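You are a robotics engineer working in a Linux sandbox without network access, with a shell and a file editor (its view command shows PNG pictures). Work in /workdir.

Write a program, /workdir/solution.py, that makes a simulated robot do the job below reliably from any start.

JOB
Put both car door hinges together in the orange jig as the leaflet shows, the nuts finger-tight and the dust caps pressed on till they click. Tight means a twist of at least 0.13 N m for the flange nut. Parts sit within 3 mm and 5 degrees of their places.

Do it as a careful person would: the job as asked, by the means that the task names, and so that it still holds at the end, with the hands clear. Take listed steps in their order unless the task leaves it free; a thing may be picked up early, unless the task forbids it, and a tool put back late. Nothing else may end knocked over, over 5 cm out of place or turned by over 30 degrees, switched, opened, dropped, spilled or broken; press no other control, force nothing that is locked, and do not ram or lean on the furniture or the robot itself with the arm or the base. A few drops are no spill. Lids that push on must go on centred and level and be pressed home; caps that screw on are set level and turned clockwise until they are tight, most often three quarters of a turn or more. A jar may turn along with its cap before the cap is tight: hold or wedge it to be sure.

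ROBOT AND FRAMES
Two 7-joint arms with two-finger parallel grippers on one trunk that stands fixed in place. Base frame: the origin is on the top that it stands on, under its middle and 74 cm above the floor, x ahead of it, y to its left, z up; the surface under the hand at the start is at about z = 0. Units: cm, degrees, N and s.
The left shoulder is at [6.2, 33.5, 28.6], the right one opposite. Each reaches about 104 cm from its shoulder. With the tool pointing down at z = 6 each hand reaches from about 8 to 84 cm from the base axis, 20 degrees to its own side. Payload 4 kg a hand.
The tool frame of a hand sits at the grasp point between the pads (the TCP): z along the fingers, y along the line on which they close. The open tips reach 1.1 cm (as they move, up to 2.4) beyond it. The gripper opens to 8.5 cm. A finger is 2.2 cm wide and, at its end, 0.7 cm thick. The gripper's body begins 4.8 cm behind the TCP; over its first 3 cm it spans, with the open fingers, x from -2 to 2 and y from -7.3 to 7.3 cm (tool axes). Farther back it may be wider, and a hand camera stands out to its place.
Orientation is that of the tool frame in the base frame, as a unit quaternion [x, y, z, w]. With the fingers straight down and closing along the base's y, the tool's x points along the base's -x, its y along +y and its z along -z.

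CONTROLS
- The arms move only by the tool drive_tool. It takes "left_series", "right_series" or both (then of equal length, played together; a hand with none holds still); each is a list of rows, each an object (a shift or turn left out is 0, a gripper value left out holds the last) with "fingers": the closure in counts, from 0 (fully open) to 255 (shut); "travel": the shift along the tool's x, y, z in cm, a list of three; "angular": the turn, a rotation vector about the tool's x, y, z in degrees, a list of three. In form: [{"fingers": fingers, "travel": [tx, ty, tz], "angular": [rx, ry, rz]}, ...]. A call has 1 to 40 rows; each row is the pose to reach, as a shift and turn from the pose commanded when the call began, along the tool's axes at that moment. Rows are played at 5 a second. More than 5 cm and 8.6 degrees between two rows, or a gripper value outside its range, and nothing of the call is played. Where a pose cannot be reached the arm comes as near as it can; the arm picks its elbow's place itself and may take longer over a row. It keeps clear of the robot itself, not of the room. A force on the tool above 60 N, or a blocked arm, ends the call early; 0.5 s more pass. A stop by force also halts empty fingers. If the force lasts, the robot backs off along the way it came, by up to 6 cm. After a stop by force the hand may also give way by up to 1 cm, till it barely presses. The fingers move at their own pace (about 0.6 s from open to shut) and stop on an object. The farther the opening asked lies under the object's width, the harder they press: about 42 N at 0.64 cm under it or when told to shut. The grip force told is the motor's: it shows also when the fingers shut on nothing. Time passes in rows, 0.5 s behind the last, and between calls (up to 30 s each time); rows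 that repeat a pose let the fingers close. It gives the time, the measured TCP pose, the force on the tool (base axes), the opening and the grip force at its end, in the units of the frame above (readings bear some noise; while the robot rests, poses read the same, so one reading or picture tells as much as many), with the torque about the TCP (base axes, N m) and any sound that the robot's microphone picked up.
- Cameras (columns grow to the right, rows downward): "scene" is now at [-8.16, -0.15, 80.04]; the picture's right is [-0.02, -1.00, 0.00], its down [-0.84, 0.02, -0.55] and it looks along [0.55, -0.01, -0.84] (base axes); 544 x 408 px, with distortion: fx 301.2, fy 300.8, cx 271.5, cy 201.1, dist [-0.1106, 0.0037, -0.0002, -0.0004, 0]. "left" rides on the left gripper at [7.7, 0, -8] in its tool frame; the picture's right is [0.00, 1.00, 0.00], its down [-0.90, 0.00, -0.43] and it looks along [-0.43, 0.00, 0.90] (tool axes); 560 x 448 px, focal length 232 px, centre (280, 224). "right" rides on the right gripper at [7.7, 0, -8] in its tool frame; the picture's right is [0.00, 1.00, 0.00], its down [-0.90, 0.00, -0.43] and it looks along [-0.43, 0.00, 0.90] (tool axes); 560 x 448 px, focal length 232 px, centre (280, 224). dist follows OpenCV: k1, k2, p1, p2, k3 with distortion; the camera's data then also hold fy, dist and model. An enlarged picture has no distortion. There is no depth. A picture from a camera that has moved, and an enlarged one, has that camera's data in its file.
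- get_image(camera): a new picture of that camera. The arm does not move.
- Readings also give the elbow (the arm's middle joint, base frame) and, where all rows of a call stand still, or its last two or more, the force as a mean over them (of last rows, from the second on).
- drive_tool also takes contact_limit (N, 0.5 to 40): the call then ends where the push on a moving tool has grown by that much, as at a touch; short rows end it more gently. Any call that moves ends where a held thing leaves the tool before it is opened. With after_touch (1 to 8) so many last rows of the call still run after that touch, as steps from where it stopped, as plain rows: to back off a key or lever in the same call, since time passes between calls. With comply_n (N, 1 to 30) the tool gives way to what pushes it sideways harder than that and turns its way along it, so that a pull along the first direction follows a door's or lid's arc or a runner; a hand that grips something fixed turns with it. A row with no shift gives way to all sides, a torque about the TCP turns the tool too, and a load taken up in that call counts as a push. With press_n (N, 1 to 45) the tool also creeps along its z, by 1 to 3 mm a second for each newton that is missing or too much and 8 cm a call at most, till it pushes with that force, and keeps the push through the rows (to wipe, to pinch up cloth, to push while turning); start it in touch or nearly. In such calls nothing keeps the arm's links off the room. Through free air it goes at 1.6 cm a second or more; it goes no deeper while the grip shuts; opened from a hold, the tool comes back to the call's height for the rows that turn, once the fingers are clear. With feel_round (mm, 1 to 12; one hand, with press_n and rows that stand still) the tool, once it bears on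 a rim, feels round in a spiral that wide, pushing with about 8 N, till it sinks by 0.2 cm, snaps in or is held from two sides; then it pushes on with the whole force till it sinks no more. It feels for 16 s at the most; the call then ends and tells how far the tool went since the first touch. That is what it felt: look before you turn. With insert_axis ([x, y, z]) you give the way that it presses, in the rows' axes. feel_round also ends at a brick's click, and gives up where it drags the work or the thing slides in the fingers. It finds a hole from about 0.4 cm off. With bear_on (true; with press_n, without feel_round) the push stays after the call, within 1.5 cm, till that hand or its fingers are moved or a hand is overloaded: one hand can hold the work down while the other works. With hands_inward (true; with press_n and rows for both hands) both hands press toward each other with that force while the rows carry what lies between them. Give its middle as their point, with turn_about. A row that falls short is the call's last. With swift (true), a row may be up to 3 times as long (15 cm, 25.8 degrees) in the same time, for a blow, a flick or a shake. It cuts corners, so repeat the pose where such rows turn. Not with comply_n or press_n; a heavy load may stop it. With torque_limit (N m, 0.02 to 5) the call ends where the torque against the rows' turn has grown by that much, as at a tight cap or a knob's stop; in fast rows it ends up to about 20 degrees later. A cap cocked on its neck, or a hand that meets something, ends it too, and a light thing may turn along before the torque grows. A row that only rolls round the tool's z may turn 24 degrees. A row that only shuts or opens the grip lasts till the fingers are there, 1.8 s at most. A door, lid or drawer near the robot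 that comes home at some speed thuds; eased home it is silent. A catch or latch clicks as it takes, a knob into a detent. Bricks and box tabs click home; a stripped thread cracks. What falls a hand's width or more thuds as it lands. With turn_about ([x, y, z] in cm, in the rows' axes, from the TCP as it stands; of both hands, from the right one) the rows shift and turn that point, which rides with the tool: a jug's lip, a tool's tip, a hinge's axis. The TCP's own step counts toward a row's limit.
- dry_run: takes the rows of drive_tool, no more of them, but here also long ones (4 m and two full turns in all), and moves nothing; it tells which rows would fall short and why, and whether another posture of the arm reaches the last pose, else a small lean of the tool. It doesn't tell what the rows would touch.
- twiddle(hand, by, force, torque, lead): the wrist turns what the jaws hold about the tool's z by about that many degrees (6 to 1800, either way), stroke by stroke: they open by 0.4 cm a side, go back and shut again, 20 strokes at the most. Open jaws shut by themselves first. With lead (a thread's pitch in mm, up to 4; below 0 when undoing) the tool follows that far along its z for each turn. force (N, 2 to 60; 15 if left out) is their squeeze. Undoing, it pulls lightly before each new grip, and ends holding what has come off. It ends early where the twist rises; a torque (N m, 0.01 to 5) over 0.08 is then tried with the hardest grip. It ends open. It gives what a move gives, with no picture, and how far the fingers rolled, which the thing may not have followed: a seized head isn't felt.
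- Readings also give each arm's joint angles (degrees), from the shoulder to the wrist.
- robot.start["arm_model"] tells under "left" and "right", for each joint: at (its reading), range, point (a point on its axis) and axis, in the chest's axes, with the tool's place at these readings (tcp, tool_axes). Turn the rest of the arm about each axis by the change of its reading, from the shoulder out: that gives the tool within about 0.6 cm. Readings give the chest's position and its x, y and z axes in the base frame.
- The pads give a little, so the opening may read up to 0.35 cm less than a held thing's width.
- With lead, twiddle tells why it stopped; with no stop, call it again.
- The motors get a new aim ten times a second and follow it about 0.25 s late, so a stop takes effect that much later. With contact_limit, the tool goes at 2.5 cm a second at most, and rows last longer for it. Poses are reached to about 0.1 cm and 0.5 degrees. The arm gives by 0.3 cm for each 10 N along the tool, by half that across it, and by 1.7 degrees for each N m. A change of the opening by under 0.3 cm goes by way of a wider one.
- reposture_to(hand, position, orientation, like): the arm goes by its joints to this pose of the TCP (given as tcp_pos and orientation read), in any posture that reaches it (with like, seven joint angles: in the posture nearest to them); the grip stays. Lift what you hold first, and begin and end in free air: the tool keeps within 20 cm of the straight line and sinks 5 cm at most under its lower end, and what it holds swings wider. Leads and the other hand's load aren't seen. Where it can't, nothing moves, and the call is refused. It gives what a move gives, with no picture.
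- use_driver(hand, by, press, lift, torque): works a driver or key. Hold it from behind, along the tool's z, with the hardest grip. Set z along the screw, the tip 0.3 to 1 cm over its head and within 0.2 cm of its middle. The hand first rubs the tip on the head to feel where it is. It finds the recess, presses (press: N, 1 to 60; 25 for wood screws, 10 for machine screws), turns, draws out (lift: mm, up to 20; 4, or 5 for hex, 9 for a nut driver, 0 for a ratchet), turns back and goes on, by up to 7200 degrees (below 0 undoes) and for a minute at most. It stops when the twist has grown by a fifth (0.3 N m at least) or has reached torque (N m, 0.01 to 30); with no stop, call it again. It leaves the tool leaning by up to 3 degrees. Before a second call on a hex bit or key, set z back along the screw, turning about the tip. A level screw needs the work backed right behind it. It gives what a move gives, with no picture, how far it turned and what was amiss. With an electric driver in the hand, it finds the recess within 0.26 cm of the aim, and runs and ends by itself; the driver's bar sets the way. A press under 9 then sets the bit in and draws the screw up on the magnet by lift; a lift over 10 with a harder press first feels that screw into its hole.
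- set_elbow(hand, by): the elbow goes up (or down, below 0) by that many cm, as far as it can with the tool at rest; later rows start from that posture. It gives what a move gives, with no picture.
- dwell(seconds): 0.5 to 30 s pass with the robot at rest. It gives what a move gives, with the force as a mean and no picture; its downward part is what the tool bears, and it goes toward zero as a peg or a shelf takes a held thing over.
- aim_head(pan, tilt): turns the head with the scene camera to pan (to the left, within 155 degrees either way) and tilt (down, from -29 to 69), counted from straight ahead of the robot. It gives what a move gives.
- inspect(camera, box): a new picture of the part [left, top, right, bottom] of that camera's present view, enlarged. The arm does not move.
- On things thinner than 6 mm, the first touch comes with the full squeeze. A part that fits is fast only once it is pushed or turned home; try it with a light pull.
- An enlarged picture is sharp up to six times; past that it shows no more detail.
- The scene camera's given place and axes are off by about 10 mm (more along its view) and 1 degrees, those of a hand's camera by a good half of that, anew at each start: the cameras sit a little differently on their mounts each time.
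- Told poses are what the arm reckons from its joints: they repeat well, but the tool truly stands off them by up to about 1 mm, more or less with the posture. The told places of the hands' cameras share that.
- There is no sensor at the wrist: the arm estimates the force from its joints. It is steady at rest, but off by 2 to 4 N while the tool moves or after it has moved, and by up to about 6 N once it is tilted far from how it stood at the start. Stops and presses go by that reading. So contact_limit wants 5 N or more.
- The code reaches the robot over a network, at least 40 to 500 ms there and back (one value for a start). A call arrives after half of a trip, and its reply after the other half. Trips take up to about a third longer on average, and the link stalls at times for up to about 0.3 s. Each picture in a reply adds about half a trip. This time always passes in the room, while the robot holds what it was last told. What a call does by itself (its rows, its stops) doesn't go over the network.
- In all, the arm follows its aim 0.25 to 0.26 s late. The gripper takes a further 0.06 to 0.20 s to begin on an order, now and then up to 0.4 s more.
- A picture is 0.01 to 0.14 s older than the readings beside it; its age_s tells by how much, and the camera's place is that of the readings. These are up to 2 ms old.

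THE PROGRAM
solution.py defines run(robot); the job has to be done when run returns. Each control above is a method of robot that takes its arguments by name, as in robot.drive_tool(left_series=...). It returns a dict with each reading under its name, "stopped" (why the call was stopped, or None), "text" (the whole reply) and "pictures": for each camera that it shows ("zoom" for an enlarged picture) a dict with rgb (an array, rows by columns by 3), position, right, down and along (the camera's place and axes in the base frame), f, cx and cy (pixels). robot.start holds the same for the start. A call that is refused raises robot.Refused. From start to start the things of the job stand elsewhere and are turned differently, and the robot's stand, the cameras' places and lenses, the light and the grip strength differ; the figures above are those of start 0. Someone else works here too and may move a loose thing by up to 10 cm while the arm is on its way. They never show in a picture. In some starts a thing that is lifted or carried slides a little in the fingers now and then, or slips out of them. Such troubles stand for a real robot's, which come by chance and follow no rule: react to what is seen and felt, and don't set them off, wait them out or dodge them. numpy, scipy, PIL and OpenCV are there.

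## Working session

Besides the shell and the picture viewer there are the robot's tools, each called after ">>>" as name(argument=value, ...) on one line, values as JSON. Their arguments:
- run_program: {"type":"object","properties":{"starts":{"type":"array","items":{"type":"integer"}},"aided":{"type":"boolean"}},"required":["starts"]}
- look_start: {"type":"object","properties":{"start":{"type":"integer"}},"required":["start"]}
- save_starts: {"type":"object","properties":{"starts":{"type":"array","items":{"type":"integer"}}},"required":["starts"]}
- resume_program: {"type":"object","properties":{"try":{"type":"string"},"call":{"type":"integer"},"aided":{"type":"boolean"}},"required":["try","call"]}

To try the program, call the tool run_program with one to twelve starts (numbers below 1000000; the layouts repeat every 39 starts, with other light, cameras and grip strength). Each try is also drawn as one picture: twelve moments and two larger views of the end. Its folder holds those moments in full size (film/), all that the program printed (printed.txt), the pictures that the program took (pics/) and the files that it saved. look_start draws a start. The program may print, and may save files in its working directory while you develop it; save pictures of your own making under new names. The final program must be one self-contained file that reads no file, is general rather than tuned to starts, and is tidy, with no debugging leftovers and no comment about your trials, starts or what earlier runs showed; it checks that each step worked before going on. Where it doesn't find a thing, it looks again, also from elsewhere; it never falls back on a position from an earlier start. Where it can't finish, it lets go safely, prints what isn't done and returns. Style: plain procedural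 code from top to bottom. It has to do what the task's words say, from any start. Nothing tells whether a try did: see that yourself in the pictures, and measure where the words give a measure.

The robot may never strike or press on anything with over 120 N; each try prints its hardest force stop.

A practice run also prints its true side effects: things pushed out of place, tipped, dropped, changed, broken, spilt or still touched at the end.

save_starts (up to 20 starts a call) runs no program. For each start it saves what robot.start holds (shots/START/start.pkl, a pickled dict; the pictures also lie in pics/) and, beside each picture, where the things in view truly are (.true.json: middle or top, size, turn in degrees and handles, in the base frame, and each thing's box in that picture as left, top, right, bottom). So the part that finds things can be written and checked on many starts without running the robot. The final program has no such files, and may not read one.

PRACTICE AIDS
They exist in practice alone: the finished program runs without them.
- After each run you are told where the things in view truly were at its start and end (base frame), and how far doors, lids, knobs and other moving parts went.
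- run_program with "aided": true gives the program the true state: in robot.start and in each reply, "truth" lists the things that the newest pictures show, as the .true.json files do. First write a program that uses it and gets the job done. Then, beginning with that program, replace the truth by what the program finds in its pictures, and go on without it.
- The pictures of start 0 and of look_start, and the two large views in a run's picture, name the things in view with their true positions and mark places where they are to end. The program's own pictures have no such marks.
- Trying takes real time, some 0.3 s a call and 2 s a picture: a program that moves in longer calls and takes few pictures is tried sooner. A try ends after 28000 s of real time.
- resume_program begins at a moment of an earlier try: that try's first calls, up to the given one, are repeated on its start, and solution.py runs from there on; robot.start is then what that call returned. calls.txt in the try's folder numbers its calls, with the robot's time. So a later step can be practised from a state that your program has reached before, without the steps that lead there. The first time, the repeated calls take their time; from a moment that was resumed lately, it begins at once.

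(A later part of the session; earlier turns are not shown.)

```bash
cd /workdir && ls && wc -l src/*.py && cat src/a_base.py src/b_forms.py
```

```text
__pycache__
build.py
calib0.py
col.py
dev.py
fitdims.py
fitdims2.py
fitdims3.py
jigs.pkl
kin.py
lib0.py
lib1.py
mont.py
pics
runs
shm.py
shots
solution.py
src
start0
t.py
t_jig.py
tri.py
wall.py
  126 src/a_base.py
   69 src/b_forms.py
  176 src/c_vision.py
   51 src/d_find.py
  282 src/e_arm.py
   79 src/f_setup.py
   38 src/x_collect.py
  821 total
from functools import lru_cache

import cv2
import numpy as np
from scipy import ndimage
from scipy.optimize import least_squares
from scipy.spatial import ConvexHull
from scipy.spatial.transform import Rotation


# ---------------------------------------------------------------- poses (4 x 4 matrices; cm and degrees)

def shift(x=0.0, y=0.0, z=0.0):
    pose = np.eye(4)
    pose[:3, 3] = x, y, z
    return pose


def turn(x=0.0, y=0.0, z=0.0):
    pose = np.eye(4)
    pose[:3, :3] = cv2.Rodrigues(np.radians([float(x), float(y), float(z)]))[0]
    return pose


def nudge(six):
    return shift(*six[:3]) @ turn(*six[3:])


def inv(pose):
    back = np.eye(4)
    back[:3, :3] = pose[:3, :3].T
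    back[:3, 3] = -pose[:3, :3].T @ pose[:3, 3]
    return back


def carry(pose, points):
    return np.asarray(points, float) @ pose[:3, :3].T + pose[:3, 3]


def rotvec(pose):
    return Rotation.from_matrix(pose[:3, :3]).as_rotvec(degrees=True)


def heading(pose):
    return np.degrees(np.arctan2(pose[1, 0], pose[0, 0]))


def lean(pose):
    return np.degrees(np.arccos(np.clip(pose[2, 2], -1, 1)))


def wrap(angle, period=360.0):
    return (angle + period / 2) % period - period / 2


def norm(vector):
    return np.linalg.norm(vector, axis=-1)


# ---------------------------------------------------------------- shapes: convex solids and lines on them

def solid(points):
    """A convex solid as its face planes and its edges (two ends and the two face normals)."""
    points = np.asarray(points, float)
    hull = ConvexHull(points)
    edges = []
    for i, others in enumerate(hull.neighbors):
        for j in others[others > i]:
            if hull.equations[i, :3] @ hull.equations[j, :3] < 0.9999:
                a, b = np.intersect1d(hull.simplices[i], hull.simplices[j])
                edges.append([points[a], points[b], hull.equations[i, :3], hull.equations[j, :3]])
    return np.unique(hull.equations.round(4), axis=0), np.array(edges)


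def line_loop(points, normal):
    """A closed line on a surface that faces along normal: a marking or the rim of a hole."""
    points = np.asarray(points, float)
    return None, np.array([[a, b, normal, normal] for a, b in zip(points, np.roll(points, -1, axis=0))], float)


def circle(radius, x=0.0, y=0.0, sides=24):
    angles = np.arange(sides) * 2 * np.pi / sides
    return [(x + radius * np.cos(a), y + radius * np.sin(a)) for a in angles]


def ring(radius, z, x=0.0, y=0.0, up=1):
    return line_loop([(u, v, z) for u, v in circle(radius, x, y)], (0, 0, up))


def prism(outline, z0, z1):
    return solid([(x, y, z) for x, y in outline for z in (z0, z1)])


def box(x0, x1, y0, y1, z0, z1):
    return prism([(x0, y0), (x1, y0), (x1, y1), (x0, y1)], z0, z1)


def lathe(*profile, x=0.0, y=0.0):
    return solid([(u, v, z) for radius, z in profile for u, v in circle(radius, x, y)])


def shape(pieces, step=0.15):
    """Joins pieces into a shape with points sampled along all of its edges."""
    rows = []
    for planes, edges in pieces:
        for a, b, n1, n2 in edges:
            count = max(1, int(round(norm(b - a) / step)))
            crisp = planes is None or n1 @ n2 < 0.8
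            rows += [[*(a + (b - a) * (k + 0.5) / count), *((b - a) / norm(b - a)), *n1, *n2, crisp] for k in range(count)]
    rows = np.array(rows)
    return dict(points=rows[:, :3], along=rows[:, 3:6], n1=rows[:, 6:9], n2=rows[:, 9:12], crisp=rows[:, 12] > 0,
                solids=[planes for planes, _ in pieces if planes is not None],
                corners=[np.unique(edges[:, :2].reshape(-1, 3), axis=0) for planes, edges in pieces if planes is not None])


def hidden(form, points, eye, swell=-0.02):
    """Tells which of the points the shape hides from the eye, all in the shape's frame."""
    blocked = np.zeros(len(points), bool)
    for planes in form['solids']:
        depth = swell - points @ planes[:, :3].T - planes[:, 3]
        rate = (eye - points) @ planes[:, :3].T
        at = depth / np.where(np.abs(rate) < 1e-9, 1e-9, rate)
        enter = np.where(rate <= -1e-9, at, 0).max(1)
        leave = np.where(rate > -1e-9, at, 1).min(1)
        blocked |= np.maximum(enter, 0) < np.minimum(leave, 1)
    return blocked


# ---------------------------------------------------------------- the things of the job

def body_leaf():
    """Origin: the foot of the pin. The plate stands on the +y side."""
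    plate = solid([(s * x, y, z) for s in (-1, 1) for y in (2.18, 2.76)
                   for x, z in ((3.0, 0), (3.16, 0.16), (3.16, 3.48), (3.0, 3.64))])
    lug = prism([p for p in circle(1.44) if p[1] < 0.01] + [(-1.67, 2.18), (1.67, 2.18)], 0, 1.05)
    holes = [line_loop([(x + u, y, 2.445 + v) for u, v in circle(0.44)], (0, facing, 0))
             for x in (-2.09, 2.09) for y, facing in ((2.18, -1), (2.76, 1))]
    return shape([plate, lug, lathe((0.59, 1.05), (0.59, 3.2)), lathe((0.49, 3.2), (0.49, 4.31), (0.4, 4.43)), *holes])


def door_leaf(side):
    """Origin: the foot of the bore. The plate stands on the given side in x."""
    plate = solid([(side * x, y, z) for x in (3.77, 4.37) for y, z in
                   ((-4.39, 0), (-4.55, 0.16), (-4.55, 3.88), (-4.39, 4.04), (0.61, 0), (0.77, 0.16), (0.77, 3.88), (0.61, 4.04))])
    arm = prism(circle(1.446) + [(side * 3.77, -2.38), (side * 3.77, -0.255)], 0, 1.47)
    holes = [line_loop([(side * x, y + u, 2.5 + v) for u, v in circle(0.45)], (side * facing, 0, 0))
             for y in (-3.52, -0.23) for x, facing in ((3.77, -1), (4.37, 1))]
    return shape([plate, arm, ring(0.896, 1.47), ring(0.896, 0, up=-1), ring(0.55, 1.49, side * 2.576, -0.794), *holes])


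def jig_plate():
    """Origin: on the table between the two dots. x runs from LEFT to RIGHT, y toward the nests."""
    label = line_loop([(-4.577, -0.652, 1.06), (4.577, -0.652, 1.06), (4.577, 0.652, 1.06), (-4.577, 0.652, 1.06)], (0, 0, 1))
    pieces = [box(-12.05, 12.05, -1.93, 7.715, 0, 1.02), label]
    blocks = ((1.01, 8.92, 1.6, 6.925, 1.02, 2.216), (1.045, 1.58, 4.83, 6.89, 2.216, 3.52), (8.24, 8.89, 4.83, 6.89, 2.216, 3.52),
              (1.78, 2.886, 4.83, 5.34, 2.216, 3.52), (7.05, 8.16, 4.83, 5.34, 2.216, 3.52), (1.78, 8.16, 6.39, 6.89, 2.216, 3.52),
              (7.98, 10.13, -1.27, 1.49, 1.02, 2.21), (8.0, 8.506, -1.2, 0.5, 2.21, 4.6), (9.585, 10.08, -1.2, 0.5, 2.21, 4.6),
              (8.71, 9.39, -1.2, 1.49, 2.21, 3.58))
    for side in (-1, 1):
        pieces += [box(side * x0, side * x1, *rest) for x0, x1, *rest in blocks]
        pieces += [ring(0.7, 1.06, side * 6.157)] + [lathe((0.6, 1.02), (0.6, 1.11), (0.42, 1.5), x=side * 11.145, y=y) for y in (2.384, 6.564)]
    return shape(pieces, 0.25)


def gripper(gap):
    """The open gripper in its tool frame, as boxes."""
    tip, inner = fingertip(gap), gap / 2
    pieces = [box(2.8, 9.0, -1.9, 1.9, -12, -7.2), box(-3.9, 3.9, -4.3, 4.3, -15, -7.5)]
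    for s in (-1, 1):
        pieces += [box(-1.1, 1.1, s * inner, s * (inner + 0.7), tip - 3.8, tip),
                   box(-1.1, 1.1, s * (inner + 0.7), s * (inner + 1.35), tip - 3.8, tip - 0.7),
                   solid([(x, s * y, z) for x in (-1.9, 1.9) for y, z in
                          ((inner + 0.4, tip - 3.3), (inner + 1.5, tip - 3.0), (inner + 3.6, tip - 4.7), (7.3, -7), (7.3, -9), (0.5, -9))])]
    return pieces


def fingertip(gap):
    """How far the fingertips reach beyond the TCP at this opening."""
    return np.sqrt(32.66 - (gap / 2 - 0.58) ** 2) - 3.315


PEGS = ((-2.72, -2.67), (2.72, -2.67))
FORMS = dict(
    body=body_leaf(), blue=door_leaf(-1), yellow=door_leaf(1), jig=jig_plate(),
    bush=shape([lathe((1.19, 0), (1.19, 0.35)), lathe((0.79, 0.35), (0.79, 1.03)), ring(0.68, 1.03), ring(0.68, 0, up=-1)], 0.1),
    nut=shape([lathe((1.02, 0), (1.02, 0.17)), prism(circle(0.98, sides=6), 0.17, 1.03), ring(0.526, 1.03), ring(0.526, 0, up=-1)], 0.1),
    cap=shape([lathe((1.245, 0), (1.245, 1.31), (0.93, 1.59), (0.3, 1.65)), ring(1.03, 0, up=-1)], 0.1),
    board=shape([box(-4.95, 4.95, -5.07, 5.25, 0, 0.77)] +
                [lathe((r, z0), (r, z1), x=x, y=y) for x, y in PEGS for r, z0, z1 in ((0.85, 0.77, 1.55), (0.55, 1.55, 2.1))], 0.3),
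    leaflet=shape([solid([(x, y, z) for x in (-21, 21) for y, z in ((-9.3, 0), (-9.1, 0), (5.3, 26.5), (5.5, 26.4))]),
                   box(-21, 21, -9.1, 9.7, 0, 0.2)], 0.8),
    post=shape([lathe((4.9, 0), (4.9, 9)), box(-9.5, 8.3, -2.5, 2.5, 9, 12.3),
                solid([(u, v, z) for x, z in ((-6, 12), (-10, 72)) for u, v in circle(3, x, sides=8)])], 2),
    wall=shape([box(-150, 150, 0, 40, 0, 150)], 99),
    base=shape([lathe((5.0, 0), (5.0, 22), (6.5, 24), (6.5, 34))], 2))
```

```bash
cd /workdir && cat src/c_vision.py src/d_find.py
```

```text
# ---------------------------------------------------------------- fitting shapes to the edges in pictures

def view_of(picture):
    """A picture without distortion, with its camera's pose and a map of how much redder than blue it is."""
    rgb = np.ascontiguousarray(picture['rgb'])
    if 'dist' in picture:
        lens, plain = (np.array([[picture['f'], 0, picture['cx']], [0, fy, picture['cy']], [0, 0, 1]]) for fy in (picture['fy'], picture['f']))
        rgb = cv2.undistort(rgb, lens, np.asarray(picture['dist'], float), None, plain)
    pose = shift(*picture['position'])
    pose[:3, :3] = Rotation.from_matrix(np.array([picture['right'], picture['down'], picture['along']]).T).as_matrix()
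    smooth = cv2.GaussianBlur(rgb.astype(np.float32), (0, 0), 0.8)
    return dict(rgb=rgb, smooth=smooth, warmth=np.log((smooth[..., 0] + 4) / (smooth[..., 2] + 4)), pose=pose,
                f=picture['f'], centre=np.array([picture['cx'], picture['cy']]) - 0.5, covers=[])


def pixels(view, local):
    """Picture coordinates of points given in the camera's frame."""
    return view['centre'] + view['f'] * local[..., :2] / np.maximum(local[..., 2:], 0.1)


def project(view, points):
    return pixels(view, carry(inv(view['pose']), points))


def rays(view, uv):
    flat = (np.asarray(uv, float) - view['centre']) / view['f']
    return np.concatenate([flat, np.ones_like(flat[..., :1])], -1) @ view['pose'][:3, :3].T


def on_level(view, uv, z):
    ray = rays(view, uv)
    return view['pose'][:3, 3] + ray * (z - view['pose'][2, 3]) / np.minimum(ray[..., 2:], -1e-3)


def sample(image, uv):
    uv = np.asarray(uv, np.float32).reshape(len(uv), -1, 2)
    return cv2.remap(image, uv[..., 0], uv[..., 1], cv2.INTER_LINEAR, borderMode=cv2.BORDER_REPLICATE)


def within(view, uv, margin=3):
    rows, cols = view['rgb'].shape[:2]
    return ((uv >= margin) & (uv <= np.array([cols, rows]) - 1 - margin)).all(-1)


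def outline(view, form, pose, others=()):
    """The edge points of a shape that the view shows, with their normals in the picture."""
    local = inv(view['pose']) @ pose
    eye = inv(local)[:3, 3]
    front1 = ((eye - form['points']) * form['n1']).sum(1) > 0
    front2 = ((eye - form['points']) * form['n2']).sum(1) > 0
    keep = np.flatnonzero((front1 != front2) | (front1 & form['crisp']))
    keep = keep[within(view, pixels(view, carry(local, form['points'][keep])))]
    keep = keep[~hidden(form, form['points'][keep], eye)]
    for other, place, swell in [*others, *view['covers']]:
        keep = keep[~hidden(other, carry(inv(place) @ pose, form['points'][keep]),
                            carry(inv(place), view['pose'][:3, 3]), swell)]
    points = form['points'][keep]
    along = pixels(view, carry(local, points + 0.01 * form['along'][keep])) - pixels(view, carry(local, points))
    along /= norm(along)[:, None] + 1e-9
    return points, along[:, ::-1] * [1, -1]


def edge_strength(view, uv, normals, steps):
    """How sharply the colour changes along each normal at the given steps, relative to the brightness."""
    spots = uv[:, None] + normals[:, None] * steps[:, None]
    across = normals[:, None, ::-1] * [1, -1]
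    change, level = 0, 0
    for side in (-1.5, 0, 1.5):
        ahead = sample(view['smooth'], spots + side * across + 0.75 * normals[:, None])
        behind = sample(view['smooth'], spots + side * across - 0.75 * normals[:, None])
        change, level = change + ahead - behind, level + ahead + behind
    return norm(change) / (norm(level) / 2 + 150)


def nearest_edges(view, uv, normals, reach):
    """For each point the distance along its normal to the likeliest edge, and that edge's weight."""
    steps = np.arange(-int(2 * reach) - 2, int(2 * reach) + 3, dtype=float)
    strength = edge_strength(view, uv, normals, steps)
    low, mid, high = strength[:, :-2], strength[:, 1:-1], strength[:, 2:]
    merit = np.where((mid >= low) & (mid > high), mid ** 2 / (mid ** 2 + 0.08 ** 2), 0)
    pick = np.arange(len(uv)), (merit * np.exp(-0.5 * (steps[1:-1] / reach) ** 2)).argmax(1)
    fine = 0.5 * (low[pick] - high[pick]) / np.minimum(low[pick] - 2 * mid[pick] + high[pick], -1e-9)
    return steps[1:-1][pick[1]] + np.clip(fine, -0.5, 0.5), merit[pick]


def settle(scene, spread, reaches):
    """Finds the numbers for which the shapes of scene(numbers) lie on the edges in their views.

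    scene gives a list of (view, shape, pose, things that may hide it); spread is how far each number
    may be off at the outset, and reaches are the search distances (cm) of the rounds."""
    spread = np.asarray(spread, float)
    numbers = np.zeros(len(spread))

    def across(items, marks):
        return np.concatenate([(project(view, carry(pose, points)) * normals).sum(1)
                               for (view, _, pose, _), (points, normals) in zip(items, marks)])

    for reach in reaches:
        items = scene(numbers)
        marks = [outline(*item) for item in items]
        found = []
        for (view, _, pose, _), (points, normals) in zip(items, marks):
            if len(points):
                local = carry(inv(view['pose']) @ pose, points)
                width = max(1.2, reach * view['f'] / local[:, 2].mean())
                found.append([*nearest_edges(view, pixels(view, local), normals, width), np.full(len(points), width)])
        if not found:
            break
        miss, merit, width = np.concatenate(found, axis=1)
        now = across(items, marks)
        slopes = np.array([across(scene(numbers + step), marks) - now for step in np.diag(spread * 0.01)]).T * 100
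        change = np.zeros(len(spread))
        for strictness in (1.0, 0.7, 0.5, 0.5):
            weight = merit / (1 + ((miss - slopes @ change) / (strictness * width)) ** 2) ** 2 / (4 * width)
            change = np.linalg.solve((slopes.T * weight) @ slopes + np.eye(len(spread)),
                                     (slopes.T * weight) @ miss - numbers / spread)
        numbers = numbers + change * spread
    return numbers


def refit(views, form, pose, spread, reaches, others=()):
    """The pose moved onto the edges in the views; spread is the doubt in its six numbers, along the base's axes."""
    def moved(six):
        return shift(*pose[:3, 3]) @ nudge(six) @ shift(*-pose[:3, 3]) @ pose
    return moved(settle(lambda six: [(view, form, moved(six), others) for view in views], np.add(spread, 1e-4), reaches))


def support(view, form, pose, others=()):
    """The share of the shape's visible edges that the view confirms, and how many edge points that rests on."""
    points, normals = outline(view, form, pose, others)
    if len(points) < 10:
        return 0.0, 0
    miss, merit = nearest_edges(view, project(view, carry(pose, points)), normals, 1.5)
    return np.mean(merit * np.exp(-0.5 * (miss / max(1.0, 0.04 / grain(view, pose))) ** 2)), len(points)


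def grain(view, pose):
    """The size of a pixel (cm) at a place."""
    return max(1.0, carry(inv(view['pose']), pose[:3, 3])[2]) / view['f']


def edge_maps(view, scale):
    """For eight directions, where the shrunken picture has an edge across that direction."""
    small = cv2.resize(view['smooth'], None, fx=scale, fy=scale, interpolation=cv2.INTER_AREA)
    level = 8 * (norm(cv2.blur(small, (3, 3))) + 25)[..., None]
    gx, gy = (cv2.Sobel(small, cv2.CV_32F, dx, 1 - dx) / level for dx in (1, 0))
    xx, xy, yy = (gx * gx).sum(2), (gx * gy).sum(2), (gy * gy).sum(2)
    maps = []
    for angle in np.arange(8) * np.pi / 8:
        c, s = np.cos(angle), np.sin(angle)
        power = c * c * xx + 2 * c * s * xy + s * s * yy
        maps.append(cv2.GaussianBlur((power / (power + 8 * (xx + yy - power) + 0.05 ** 2)).astype(np.float32), (0, 0), 0.7))
    return np.array(maps)


def hunt(view, form, poses, reach, fineness):
    """Slides the shape in each pose over the picture, by up to reach cm; gives (score, pose), best first."""
    scale = min(1.0, 2 ** (np.round(2 * np.log2(grain(view, poses[0]) / fineness)) / 2))
    if ('maps', scale) not in view:
        view['maps', scale] = edge_maps(view, scale)
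    far = int(reach * scale / grain(view, poses[0])) + 1
    windows = np.lib.stride_tricks.sliding_window_view(
        np.pad(view['maps', scale], ((0, 0), (far, far + 1), (far, far + 1))), (2 * far + 1, 2 * far + 1), (1, 2))
    results = []
    for pose in poses:
        points, normals = outline({**view, 'covers': []}, form, pose)
        if len(points) < 10:
            continue
        u, v = np.round((project(view, carry(pose, points)) + 0.5) * scale - 0.5).astype(int).T
        scores = windows[np.round(np.arctan2(normals[:, 1], normals[:, 0]) * 8 / np.pi).astype(int) % 8, v, u].mean(0)
        step = (np.array(np.unravel_index(scores.argmax(), scores.shape))[::-1] - far) / scale
        middle = carry(pose, points.mean(0))
        results.append((scores.max(), shift(*on_level(view, project(view, middle) + step, middle[2]) - middle) @ pose))
    return sorted(results, key=lambda result: -result[0])


# ---------------------------------------------------------------- finding the table, the jig and the leaflet

def table_tone(view):
    """The warmth and brightness of the table, which fills most of the picture just ahead of the robot."""
    uv = project(view, np.stack(np.meshgrid(np.arange(10.0, 55), np.arange(-30.0, 30), 0), -1).reshape(-1, 3))
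    uv = uv[within(view, uv)]
    return np.median(sample(view['warmth'], uv)), np.median(sample(view['smooth'], uv).mean(-1))


def find_jig(view, warmth):
    """The pose of the jig, or None: an orange patch of about its size, within reach, whose edges fit."""
    wide = int(4.5 / grain(view, shift(*on_level(view, view['centre'], 0)))) | 1
    orange = (cv2.GaussianBlur(view['warmth'], (0, 0), 0.7) > warmth + 0.2).astype(np.uint8)
    orange = cv2.morphologyEx(orange, cv2.MORPH_CLOSE, np.ones((wide, wide)))
    best = 0.33, None
    for contour in cv2.findContours(orange, cv2.RETR_EXTERNAL, cv2.CHAIN_APPROX_NONE)[0]:
        centre, sides, angle = cv2.minAreaRect(on_level(view, contour[:, 0], 1.0)[:, :2].astype(np.float32))
        if 18 < max(sides) < 34 and 6 < min(sides) < 18 and norm(centre) < 90:
            angle += 90 * (sides[0] < sides[1])
            poses = [shift(*centre) @ turn(z=angle + half + more) @ shift(y=-2.9) for half in (0, 180) for more in range(-12, 13, 3)]
            pose = hunt(view, FORMS['jig'], poses, 5, 0.35)[0][1]
            poses = [shift(z=z) @ pose @ turn(z=more) for z in (-1.5, -0.5, 0.5, 1.5) for more in (-1.5, 0, 1.5)]
            pose = hunt(view, FORMS['jig'], poses, 2, 0.15)[0][1]
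            pose = refit([view], FORMS['jig'], pose, (1, 1, 1, 1, 1, 2), (0.2, 0.15, 0.1, 0.07, 0.05))
            best = max(best, (support(view, FORMS['jig'], pose)[0], pose), key=lambda pair: pair[0])
    return best[1]


def find_leaflet(view, jig):
    """The score and the pose (or None) of the leaflet: a bright face behind the jig, darker all round."""
    face = shift(y=-9.3) @ turn(x=61.1)
    rim = np.array([(x, 0, 0, 1) for x in np.arange(-20, 21)] + [(21 * s, y, -s, 0) for s in (-1, 1) for y in np.arange(1, 22)], float)
    inner, outer = (carry(face, np.c_[rim[:, :2] + away * rim[:, 2:], np.zeros(len(rim))]) for away in (0.7, -0.9))
    light = np.log(ndimage.maximum_filter(view['smooth'].min(2), 2) + 10)
    places = carry(jig, np.stack(np.meshgrid(np.arange(-25, 25, 0.8), np.arange(18, 48, 0.8), 0), -1).reshape(-1, 3)) * [1, 1, 0]
    best = 0.25, None
    for angle in heading(jig) + np.arange(-24, 25, 2):
        inside, outside = (project(view, places[:, None] + carry(turn(z=angle), points)) for points in (inner, outer))
        scores = (np.clip(sample(light, inside) - sample(light, outside), -0.3, 0.8) * within(view, outside)).mean(1)
        best = max(best, (scores.max(), shift(*places[scores.argmax()]) @ turn(z=angle)), key=lambda pair: pair[0])
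    return best


def table_bounds(view, jig):
    """The corners (low and high x and y in the jig's frame) of as much of the table as the view shows."""
    plain = np.abs(cv2.GaussianBlur(view['warmth'], (0, 0), 1.5) - table_tone(view)[0] - 0.05) < 0.17
    patches = ndimage.label(ndimage.binary_opening(plain, np.ones((5, 5))))[0]
    rows, cols = np.nonzero(patches == np.bincount(patches.ravel())[1:].argmax() + 1)
    return np.percentile(carry(inv(jig), on_level(view, np.c_[cols, rows], 0))[:, :2], [0.1, 99.9], axis=0)
```

```bash
cd /workdir && cat src/e_arm.py src/f_setup.py src/x_collect.py; cat dev.py build.py
```

```text
# ---------------------------------------------------------------- what the arms can reach, and how clear they stay

HANDS = dict(left=1, right=-1)
UPPER_ARM, FOREARM, WRIST = 42.1, 31.45, 30.95
DOWN = turn(x=180)
CAMERA = np.array([7.7, 0, -8])
BERTH = dict(leaflet=1.2, post=0.6, base=1.0, wall=7.0)


def shoulder(hand):
    return np.array([6.0, 33.0 * HANDS[hand], 28.6])


def posture(hand, poses):
    """The seven joint angles that reach each tool pose with the elbow up, all counted the same way round."""
    out = poses[:, :3, 3] - WRIST * poses[:, :3, 2] - shoulder(hand)
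    azimuth = np.arctan2(out[:, 1], out[:, 0])
    bend = np.arccos(np.clip((norm(out) ** 2 - UPPER_ARM ** 2 - FOREARM ** 2) / (2 * UPPER_ARM * FOREARM), -1, 1))
    pitch = np.arctan2(norm(out[:, :2]), out[:, 2]) - np.arctan2(FOREARM * np.sin(bend), UPPER_ARM + FOREARM * np.cos(bend))
    rest = Rotation.from_euler('ZY', np.c_[azimuth, pitch + bend]).inv().as_matrix() @ (poses[:, :3, :3] * [-1, -1, 1])
    return np.degrees(np.c_[azimuth, pitch, 0 * bend, bend, np.arctan2(rest[:, 1, 2], rest[:, 0, 2]),
                            np.arccos(np.clip(rest[:, 2, 2], -1, 1)), np.arctan2(rest[:, 2, 1], -rest[:, 2, 0])])


def strain(hand, poses):
    """How near the joints come to their ends at each pose: 0 when at ease, infinite when out of reach."""
    angles = posture(hand, poses)
    spare = np.minimum(angles - [-125, -45, -1, 18, -120, 12, -162], [125, 110, 1, 141, 120, 111, 162] - angles)
    return np.where(spare.min(1) < 0, np.inf, (np.maximum(0, 1 - spare / [50, 20, 0.1, 12, 60, 15, 60]) ** 2).sum(1))


def columns(things):
    """Each solid of the things together with the space beneath it, as its bounds and its planes."""
    found = []
    for thing in things:
        if thing.get('built') is not thing['pose']:
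            berth, thing['built'], thing['columns'] = BERTH.get(thing['kind'], 0), thing['pose'], []
            for corners in FORMS[thing['kind']]['corners']:
                corners = carry(thing['pose'], corners)
                corners = np.r_[corners, corners * [1, 1, 0] - [0, 0, 50]]
                planes = np.unique(ConvexHull(corners).equations.round(4), axis=0) - [0, 0, 0, berth]
                thing['columns'].append((corners.min(0) - berth, corners.max(0) + berth, planes))
        found += thing['columns']
    return found


@lru_cache(None)
def hand_balls(gap):
    """The gripper and the wrist as balls (x, y, z, radius) in the tool frame."""
    housing, body, *fingers = gripper(gap)
    tips = shape(fingers[0:2] + fingers[3:5], 0.35)['points']
    rest = shape([housing, body, fingers[2], fingers[5]], 1.2)['points']
    return np.r_[np.c_[tips, np.zeros(len(tips))], np.c_[rest, np.full(len(rest), 0.2)], [(0, 0, z, 4.8) for z in range(-17, -34, -4)]]


def room(hand, poses, balls, things, most=1.0):
    """For each tool pose, how far the balls and the forearm stay from the things and the table (at most this much)."""
    azimuth, pitch = np.radians(posture(hand, poses)[:, :2]).T
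    elbow = shoulder(hand) + UPPER_ARM * np.c_[np.sin(pitch) * np.cos(azimuth), np.sin(pitch) * np.sin(azimuth), np.cos(pitch)]
    wrist = poses[:, :3, 3] - WRIST * poses[:, :3, 2]
    points = np.concatenate([balls[:, :3] @ poses[:, :3, :3].transpose(0, 2, 1) + poses[:, None, :3, 3],
                             np.linspace(wrist, elbow, 7, axis=1)], axis=1).reshape(-1, 3)
    radii = np.tile(np.r_[balls[:, 3], np.full(7, 6.0)], len(poses))
    gaps = np.minimum(points[:, 2] - radii, most)
    lows, highs = points.T - radii - most, points.T + radii + most
    span = lows.min(1), highs.max(1)
    for low, high, planes in columns(things):
        if (low < span[1]).all() and (high > span[0]).all():
            near = np.flatnonzero((lows[2] < high[2]) & (lows[0] < high[0]) & (highs[0] > low[0]) & (lows[1] < high[1]) & (highs[1] > low[1]))
            gaps[near] = np.minimum(gaps[near], (points[near] @ planes[:, :3].T + planes[:, 3]).max(1) - radii[near])
    return gaps.reshape(len(poses), -1).min(1)


def polar(hand, pose):
    """A tool pose as the arm sees it: the wrist's azimuth and distance, the TCP's height, the tool's tilt (two) and roll."""
    out = pose[:3, 3] - WRIST * pose[:3, 2] - shoulder(hand)
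    azimuth = np.degrees(np.arctan2(out[1], out[0]))
    seen = turn(z=-azimuth) @ pose
    tilt = np.array([seen[1, 2], -seen[0, 2]]) * (180 - lean(seen)) / (norm(seen[:2, 2]) + 1e-9)
    return np.array([azimuth, norm(out[:2]), pose[2, 3], *tilt, heading(DOWN @ turn(*-tilt) @ seen)])


def from_polar(hand, six):
    pose = shift(*shoulder(hand)) @ turn(z=six[0]) @ shift(six[1]) @ turn(*six[3:5]) @ DOWN @ turn(z=six[5]) @ shift(z=WRIST)
    pose[2, 3] = six[2]
    return pose


def effort(hand, start, goal):
    """About how many seconds the way between two tool poses takes."""
    change = polar(hand, goal) - polar(hand, start)
    return max(norm(goal[:3, 3] - start[:3, 3]) / 20, norm([change[0] - change[5], *change[3:5]]) / 40)


def route(hand, start, goal, balls, things):
    """The lowest clear way from one tool pose up, across and down to another, or None."""
    ends = np.array([polar(hand, start), polar(hand, goal)])
    count = int(5.5 * effort(hand, start, goal)) + 2
    for height in (0, 9, 11, 13, 16, 20, 25, 31, 37):
        ends[:, 2] = np.maximum(ends[:, 2], height)
        across = np.array([from_polar(hand, six) for six in np.linspace(*ends, count)])
        between = np.array([from_polar(hand, six) for six in np.linspace(*ends, 2 * count)])
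        if room(hand, between, balls, things, 1.3).min() > 1.2:
            return [*across, goal]
    return None


# ---------------------------------------------------------------- moving

def command(cell, control, **arguments):
    """Calls a control of the robot and keeps its readings."""
    cell['told'] = getattr(cell['robot'], control)(**arguments)
    return cell['told']


def reading(cell, hand, name):
    return cell['told'][f'{hand}_{name}']


def tool(cell, hand):
    pose = shift(*reading(cell, hand, 'tcp_pos'))
    pose[:3, :3] = Rotation.from_quat(reading(cell, hand, 'orientation')).as_matrix()
    return pose


def counts(gap):
    return int(round(np.interp(gap, [0, 0.76, 1.12, 1.8, 3.2, 4.52, 5.84, 7.24, 8.5], [255, 230, 220, 200, 160, 120, 80, 40, 0])))


def row(base, pose):
    change = inv(base) @ pose
    return dict(travel=change[:3, 3].round(4).tolist(), angular=rotvec(change).round(3).tolist())


def steps_along(start, poses, step, swing):
    """Poses from start through the given ones, no more than step cm and swing degrees apart."""
    steps = []
    for pose in poses:
        move, spin = pose[:3, 3] - start[:3, 3], rotvec(inv(start) @ pose)
        count = int(np.ceil(max(norm(move) / step, norm(spin) / swing) - 0.02))
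        steps += [shift(*move * k / count) @ start @ turn(*spin * k / count) for k in range(1, count + 1)]
        start = pose
    return steps


def glide(cell, hand, poses, step=4.7, swing=8.2, gap=None, rest=2, **options):
    """Moves the tool through the poses and tells why it stopped early, or None."""
    base = tool(cell, hand)
    steps = steps_along(base, poses, step, swing) + [poses[-1]] * rest
    fingers = {} if gap is None else dict(fingers=counts(gap))
    while steps:
        rows = [row(base, pose) | fingers for pose in steps[:40]]
        rows = rows[:next((k for k, one in enumerate(rows) if norm(one['angular']) > 170), 40)]
        if command(cell, 'drive_tool', **{hand + '_series': rows}, **options)['stopped']:
            return cell['told']['stopped']
        base, steps = steps[len(rows) - 1], steps[len(rows):]
    return None


def move(cell, hand, poses, **options):
    """Like glide, but the tool has to get there."""
    stop = glide(cell, hand, poses, **options)
    miss = inv(poses[-1]) @ tool(cell, hand)
    if stop or norm(miss[:3, 3]) > 1.0 or norm(rotvec(miss)) > 3:
        raise RuntimeError(stop or f'the {hand} arm fell short')


def grip(cell, hand, gap):
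    command(cell, 'drive_tool', **{hand + '_series': [dict(fingers=counts(gap))]})
    return reading(cell, hand, 'finger_gap')


def in_reach(cell, hand, poses):
    """Asks the robot whether the arm, from its present posture, follows these poses."""
    rows, last = [], np.zeros(3)
    for k in np.unique(np.linspace(0, len(poses) - 1, 38).round().astype(int)):
        rows.append(row(tool(cell, hand), poses[k]))
        spin = np.array(rows[-1]['angular'])
        last = min(spin, spin * (1 - 360 / (norm(spin) + 1e-9)), key=lambda way: norm(way - last))
        rows[-1]['angular'] = last.tolist()
    try:
        return 'fall short' not in cell['robot'].dry_run(**{hand + '_series': rows})['text']
    except cell['robot'].Refused:
        return False


def parked(hand):
    return from_polar(hand, [-7 * HANDS[hand], 30, 62, 0, -45, 0])


def park(cell, hand):
    """Puts an arm high up on its own side, with the elbow up and the joints mid-range."""
    like = posture(hand, parked(hand)[None])[0] * np.where(np.arange(7) % 2, 1, HANDS[hand]) * [-1, 1, 1, 1, 1, 1, 1]
    way = route(hand, tool(cell, hand), parked(hand), hand_balls(8.5), cell['things']) if 'jig' in cell else None
    if way and in_reach(cell, hand, way):
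        glide(cell, hand, way, rest=0)
    elif tool(cell, hand)[2, 3] < 42:
        glide(cell, hand, [shift(z=42 - tool(cell, hand)[2, 3]) @ tool(cell, hand)], rest=0)
    if np.abs(reading(cell, hand, 'joint angles') - like).max() > 30 and tool(cell, hand)[2, 3] > 33:
        try:
            command(cell, 'reposture_to', hand=hand, position=parked(hand)[:3, 3].tolist(), like=like.tolist(),
                    orientation=Rotation.from_matrix(parked(hand)[:3, :3]).as_quat().tolist())
        except cell['robot'].Refused:
            glide(cell, hand, [parked(hand)], rest=0)
    if cell.get('working') == hand:
        cell['working'] = None


def take_turn(cell, hand):
    """One arm works at a time; the other is parked."""
    if cell.get('working') not in (hand, None):
        park(cell, cell['working'])
    cell['working'] = hand


# ---------------------------------------------------------------- looking

def link(start, end, radius):
    """A stout rod between two points."""
    side = np.linalg.svd([np.subtract(end, start)])[2][1:]
    return solid([point + np.array(offset) @ side for point in (start, end) for offset in circle(radius, sides=8)])


def robot_covers(cell):
    """The robot's own parts as they stand, for telling what they hide in a picture."""
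    covers = [(FORMS[thing['kind']], thing['pose'], 0.8) for thing in cell['things'] if thing['kind'] in ('post', 'base')]
    for hand in HANDS:
        pose, elbow = tool(cell, hand), np.array(reading(cell, hand, 'elbow'), float)
        wrist, palm = carry(pose, [(0, 0, -WRIST), (0, 0, -15)])
        covers += [(shape(gripper(reading(cell, hand, 'finger_gap'))[1:], 9), pose, 0.12),
                   (shape([link(shoulder(hand), elbow, 6.5), link(elbow, wrist, 6), link(wrist, palm, 5)], 99), np.eye(4), 0)]
    return covers


def snap(cell, hand, point, span):
    """A view from the hand's camera, enlarged to about span cm round the point."""
    camera = tool(cell, hand) @ cell['mount'][hand] @ cell['trim'][hand]
    local = carry(inv(camera), point)
    half = np.array([1, 0.8]) * np.clip(116 * span / local[2], 50, 280)
    middle = np.clip([280, 224] + 232 * local[:2] / local[2], half, [560, 448] - half)
    corners = np.r_[np.ceil(middle - half), np.floor(middle + half)].astype(int).tolist()
    view = view_of(cell['robot'].inspect(camera=hand, box=corners)['pictures']['zoom'])
    return view | dict(hand=hand, told=view['pose'], pose=view['pose'] @ cell['trim'][hand], covers=robot_covers(cell))


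def aim_at(cell, point, distance, hands, like=None, shun=()):
    """Brings the camera of one of the hands to that distance over the point; tells which hand, or None.

    like is a tool pose that the hand should be near; shun are camera places that have been tried already."""
    sight = carry(turn(y=-12), (0, 0, 1))
    tilts = [np.eye(4)] + [turn(*carry(turn(z=way), (tilt, 0, 0))) for tilt in (15, 30, 45) for way in range(0, 360, 45)]
    first = 0 if like is None else heading(like)
    poses = np.array([tilt @ turn(z=first + roll) @ DOWN for tilt in tilts for roll in range(0, 360, 30)])
    eyes = point - distance * poses[:, :3, :3] @ sight
    poses[:, :3, 3] = eyes - poses[:, :3, :3] @ CAMERA
    slant = np.degrees(np.arccos((eyes[:, 2] - point[2]) / distance))
    options = []
    for hand in hands:
        costs = 3 * strain(hand, poses) + (slant / 16) ** 2 + 8 * (1 + poses[:, 2, 2]) + 2 * (hand != cell['working'])
        for eye in shun:
            costs += 12 * np.maximum(0, 1 - norm(eyes - eye) / (0.55 * distance))
        options += [(costs[k] + 0.5 * effort(hand, tool(cell, hand) if like is None else like, poses[k]), hand, k)
                    for k in np.flatnonzero(np.isfinite(costs))]
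    tall = [thing for thing in cell['things'] if thing['kind'] in BERTH]
    tries = 0
    for _, hand, k in sorted(options):
        if any(hidden(FORMS[thing['kind']], carry(inv(thing['pose']), [point]), carry(inv(thing['pose']), eyes[k]), 1.0)[0] for thing in tall) \
                or room(hand, poses[k:k + 1], hand_balls(8.5), cell['things'], 2)[0] < 1.5:
            continue
        take_turn(cell, hand)
        way = route(hand, tool(cell, hand), poses[k], hand_balls(8.5), cell['things'])
        if way and in_reach(cell, hand, way):
            move(cell, hand, way, gap=8.5, rest=3)
            return hand
        tries += 1
        if tries == 3:
            park(cell, hand)
        if tries == 8:
            break
    return None


# ---------------------------------------------------------------- getting ready

def set_up(robot):
    """Parks the arms, finds the table, the jig and the leaflet from the head, and calibrates the hands' cameras.

    An arm that stands close to the wall behind the table has no room for its elbow and stays parked."""
    cell = dict(robot=robot, told=robot.start, working=None, mount={}, trim={}, tone={},
                things=[dict(kind='post', pose=np.eye(4))] + [dict(kind='base', pose=shift(*shoulder(hand)[:2])) for hand in HANDS])
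    for hand in HANDS:
        cell['mount'][hand] = inv(tool(cell, hand)) @ view_of(robot.start['pictures'][hand])['pose']
        cell['trim'][hand] = np.eye(4)
    for hand in sorted(HANDS, key=lambda hand: -HANDS[hand] * tool(cell, hand)[1, 3]):
        park(cell, hand)
    views, jig = [], None
    for pan, tilt in ((0, 69), (0, 50), (30, 60), (-30, 60), (0, 60)):
        command(cell, 'aim_head', pan=pan, tilt=tilt)
        views.append(view_of(robot.get_image(camera='scene')['pictures']['scene']))
        fit = find_jig(views[-1], table_tone(views[-1])[0]) if jig is None else None
        if fit is not None:
            jig = shift(*on_level(views[-1], project(views[-1], fit[:3, 3]), 0)) @ turn(z=heading(fit))
        if jig is not None and len(views) > 1 and pan == 0:
            break
    else:
        raise RuntimeError('the jig was not found')
    bounds = np.array([table_bounds(view, jig) for view in views])
    cell['table'] = np.array([bounds[:, 0].min(0), bounds[:, 1].max(0)])
    leaflet = max((find_leaflet(view, jig) for view in views), key=lambda pair: pair[0])[1]
    wall = jig @ shift(y=cell['table'][1, 1])
    cell['jig'] = dict(kind='jig', pose=jig)
    behind = [dict(kind=kind, pose=pose) for kind, pose in (('wall', wall), ('leaflet', leaflet)) if pose is not None]
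    cell['things'] += [cell['jig'], *behind]
    cell['hands'] = [hand for hand in HANDS if carry(inv(wall), shoulder(hand))[1] < -18]
    views = []
    for hand in cell['hands']:
        views += calibrate(cell, hand)
        for thing in behind:
            thing['pose'] = cell['jig']['pose'] @ inv(jig) @ thing['pose']
        jig = cell['jig']['pose']
    return cell, views


def calibrate(cell, hand):
    """Looks at the jig from three sides, to learn both where it is and how the camera sits on this hand."""
    views, fits = [], []
    for distance, roll, aside in ((40, 0, 13), (27, 60, -8), (27, -60, -8), (30, 0, 0), (36, 90, 8), (36, -90, 8)):
        middle = carry(cell['jig']['pose'], (0, 2.9, 1))
        like = shift(*middle + [0, 0, distance]) @ turn(z=polar(hand, shift(*middle) @ DOWN)[0] + roll) @ DOWN
        if not aim_at(cell, middle + aside * HANDS[hand] * like[:3, 1], distance, [hand], like, [view['pose'][:3, 3] for view in views]):
            continue
        view = snap(cell, hand, middle, distance + 10)
        if hand not in cell['tone']:
            cell['tone'][hand] = table_tone(view)
        fit = find_jig(view, cell['tone'][hand][0])
        if fit is not None:
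            views, fits = views + [view], fits + [fit]
        if len(views) == 3:
            break
    else:
        raise RuntimeError(f'the {hand} camera did not get three views of the jig')
    rough = cell['jig']['pose']

    def placed(numbers):
        return nudge(numbers[:6]), rough @ shift(*numbers[6:8]) @ turn(z=numbers[8])

    def misses(numbers):
        trim, jig = placed(numbers)
        marks = FORMS['jig']['points'][::40]
        return np.concatenate([project(view | dict(pose=view['told'] @ trim), carry(jig, marks)) - project(view, carry(fit, marks))
                               for view, fit in zip(views, fits)]).ravel()

    def scene(numbers):
        trim, jig = placed(first + numbers)
        return [(view | dict(pose=view['told'] @ trim), FORMS['jig'], jig, ()) for view in views]

    first = least_squares(lambda numbers: np.r_[misses(numbers), numbers[:6]], np.zeros(9), loss='soft_l1').x
    cell['trim'][hand], cell['jig']['pose'] = placed(first + settle(scene, np.full(9, 0.3), (0.1, 0.06, 0.04, 0.03)))
    return [view | dict(pose=view['told'] @ cell['trim'][hand]) for view in views]


import pickle, time
def run(robot):
    T0=time.time(); LOG=open('log.txt','w'); OUT=[]; TR={}
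    class R:
        start=robot.start; Refused=robot.Refused
        def __getattr__(s,n):
            def f(**k):
                t=time.time(); r=getattr(robot,n)(**k)
                if 'truth' in r and n in('inspect','get_image'): TR['last']=r['truth']
                if n=='dry_run':
                    if 'fall short' in r['text']: print('   dry',r['text'][:250])
                elif 'left_tcp_pos' in r and n!='aim_head':
                    h=k.get('hand') or ('left' if 'left_series' in k else 'right')
                    print(file=LOG,flush=True,*(f"{time.time()-T0:5.0f} {r['clock']:6.1f} {n[:9]} {h[0]} {len(k.get(h+'_series',[]))}",r[h+'_tcp_pos'],[round(x) for x in r[h+'_joint angles']],[round(x) for x in r[h+'_elbow']],r['stopped'] or '','SHORT' if 'out of reach' in r['text'] else ''))
                return r
            return f
    def keep(v,tag):
        if v is None: print('NO VIEW',tag); return
        OUT.append(dict(tag=tag,truth=TR['last'],view={k:v[k] for k in('rgb','pose','told','f','centre','hand')},told={k:x for k,x in cell['told'].items() if k not in('pictures','truth','text')}))
        for t in TR['last']:
            if t['name'] not in('leaflet',) and all(norm(np.subtract(t['centre'],u['centre']))>1 for u in ALL): ALL.append(t)
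    ALL=[]
    try:
        cell,vs=set_up(R()); j=cell['jig']['pose']
        print('jig',j[:2,3].round(2),round(heading(j),2),'table',cell['table'].round(),cell['hands'],[t['pose'][:2,3].round(1) for t in cell['things'] if t['kind']=='leaflet'])
        for hand in cell['hands']: print(hand,'trim',cell['trim'][hand][:3,3].round(3),rotvec(cell['trim'][hand]).round(2),[round(float(support(v,FORMS['jig'],j)[0]),2) for v in vs if v['hand']==hand], [round(heading(refit([v],FORMS['jig'],j,(.2,.2,0,0,0,1),(.15,.1,.05))),2) for v in vs if v['hand']==hand])
        TR['last']=[]
        for v in vs: keep(v,'cal')
        def look(p,d,s):
            h=aim_at(cell,p,d,cell['hands'])
            return h and snap(cell,h,p,s)
        for p in sorted([carry(j,(x,y,0)) for x in(-34,0,34) for y in(-11,14)],key=lambda p:p[1]): keep(look(p,45,56),'survey')
        for t in sorted(ALL,key=lambda t:-t['centre'][1]):
            if t['name']!='flanged bush': keep(look(np.array(t['centre']),23,20),t['name'])
    finally:
        pickle.dump(dict(views=OUT,things=[{k:t[k] for k in('kind','pose')} for t in cell['things']],tone=cell['tone'],trim=cell['trim'],mount=cell['mount'],all=ALL,table=cell['table'],hands=cell['hands']),open('col.pkl','wb'))
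import pickle,sys,time
from shm import grid,gam
def load(*names):
    g={}
    src=''.join(open(f'/workdir/src/{n}.py').read() for n in names)
    exec(compile(src,'lib','exec'),g); return g
import sys
names=sys.argv[1:]
open('/workdir/solution.py','w').write(''.join(open(f'/workdir/src/{n}.py').read() for n in names))
```

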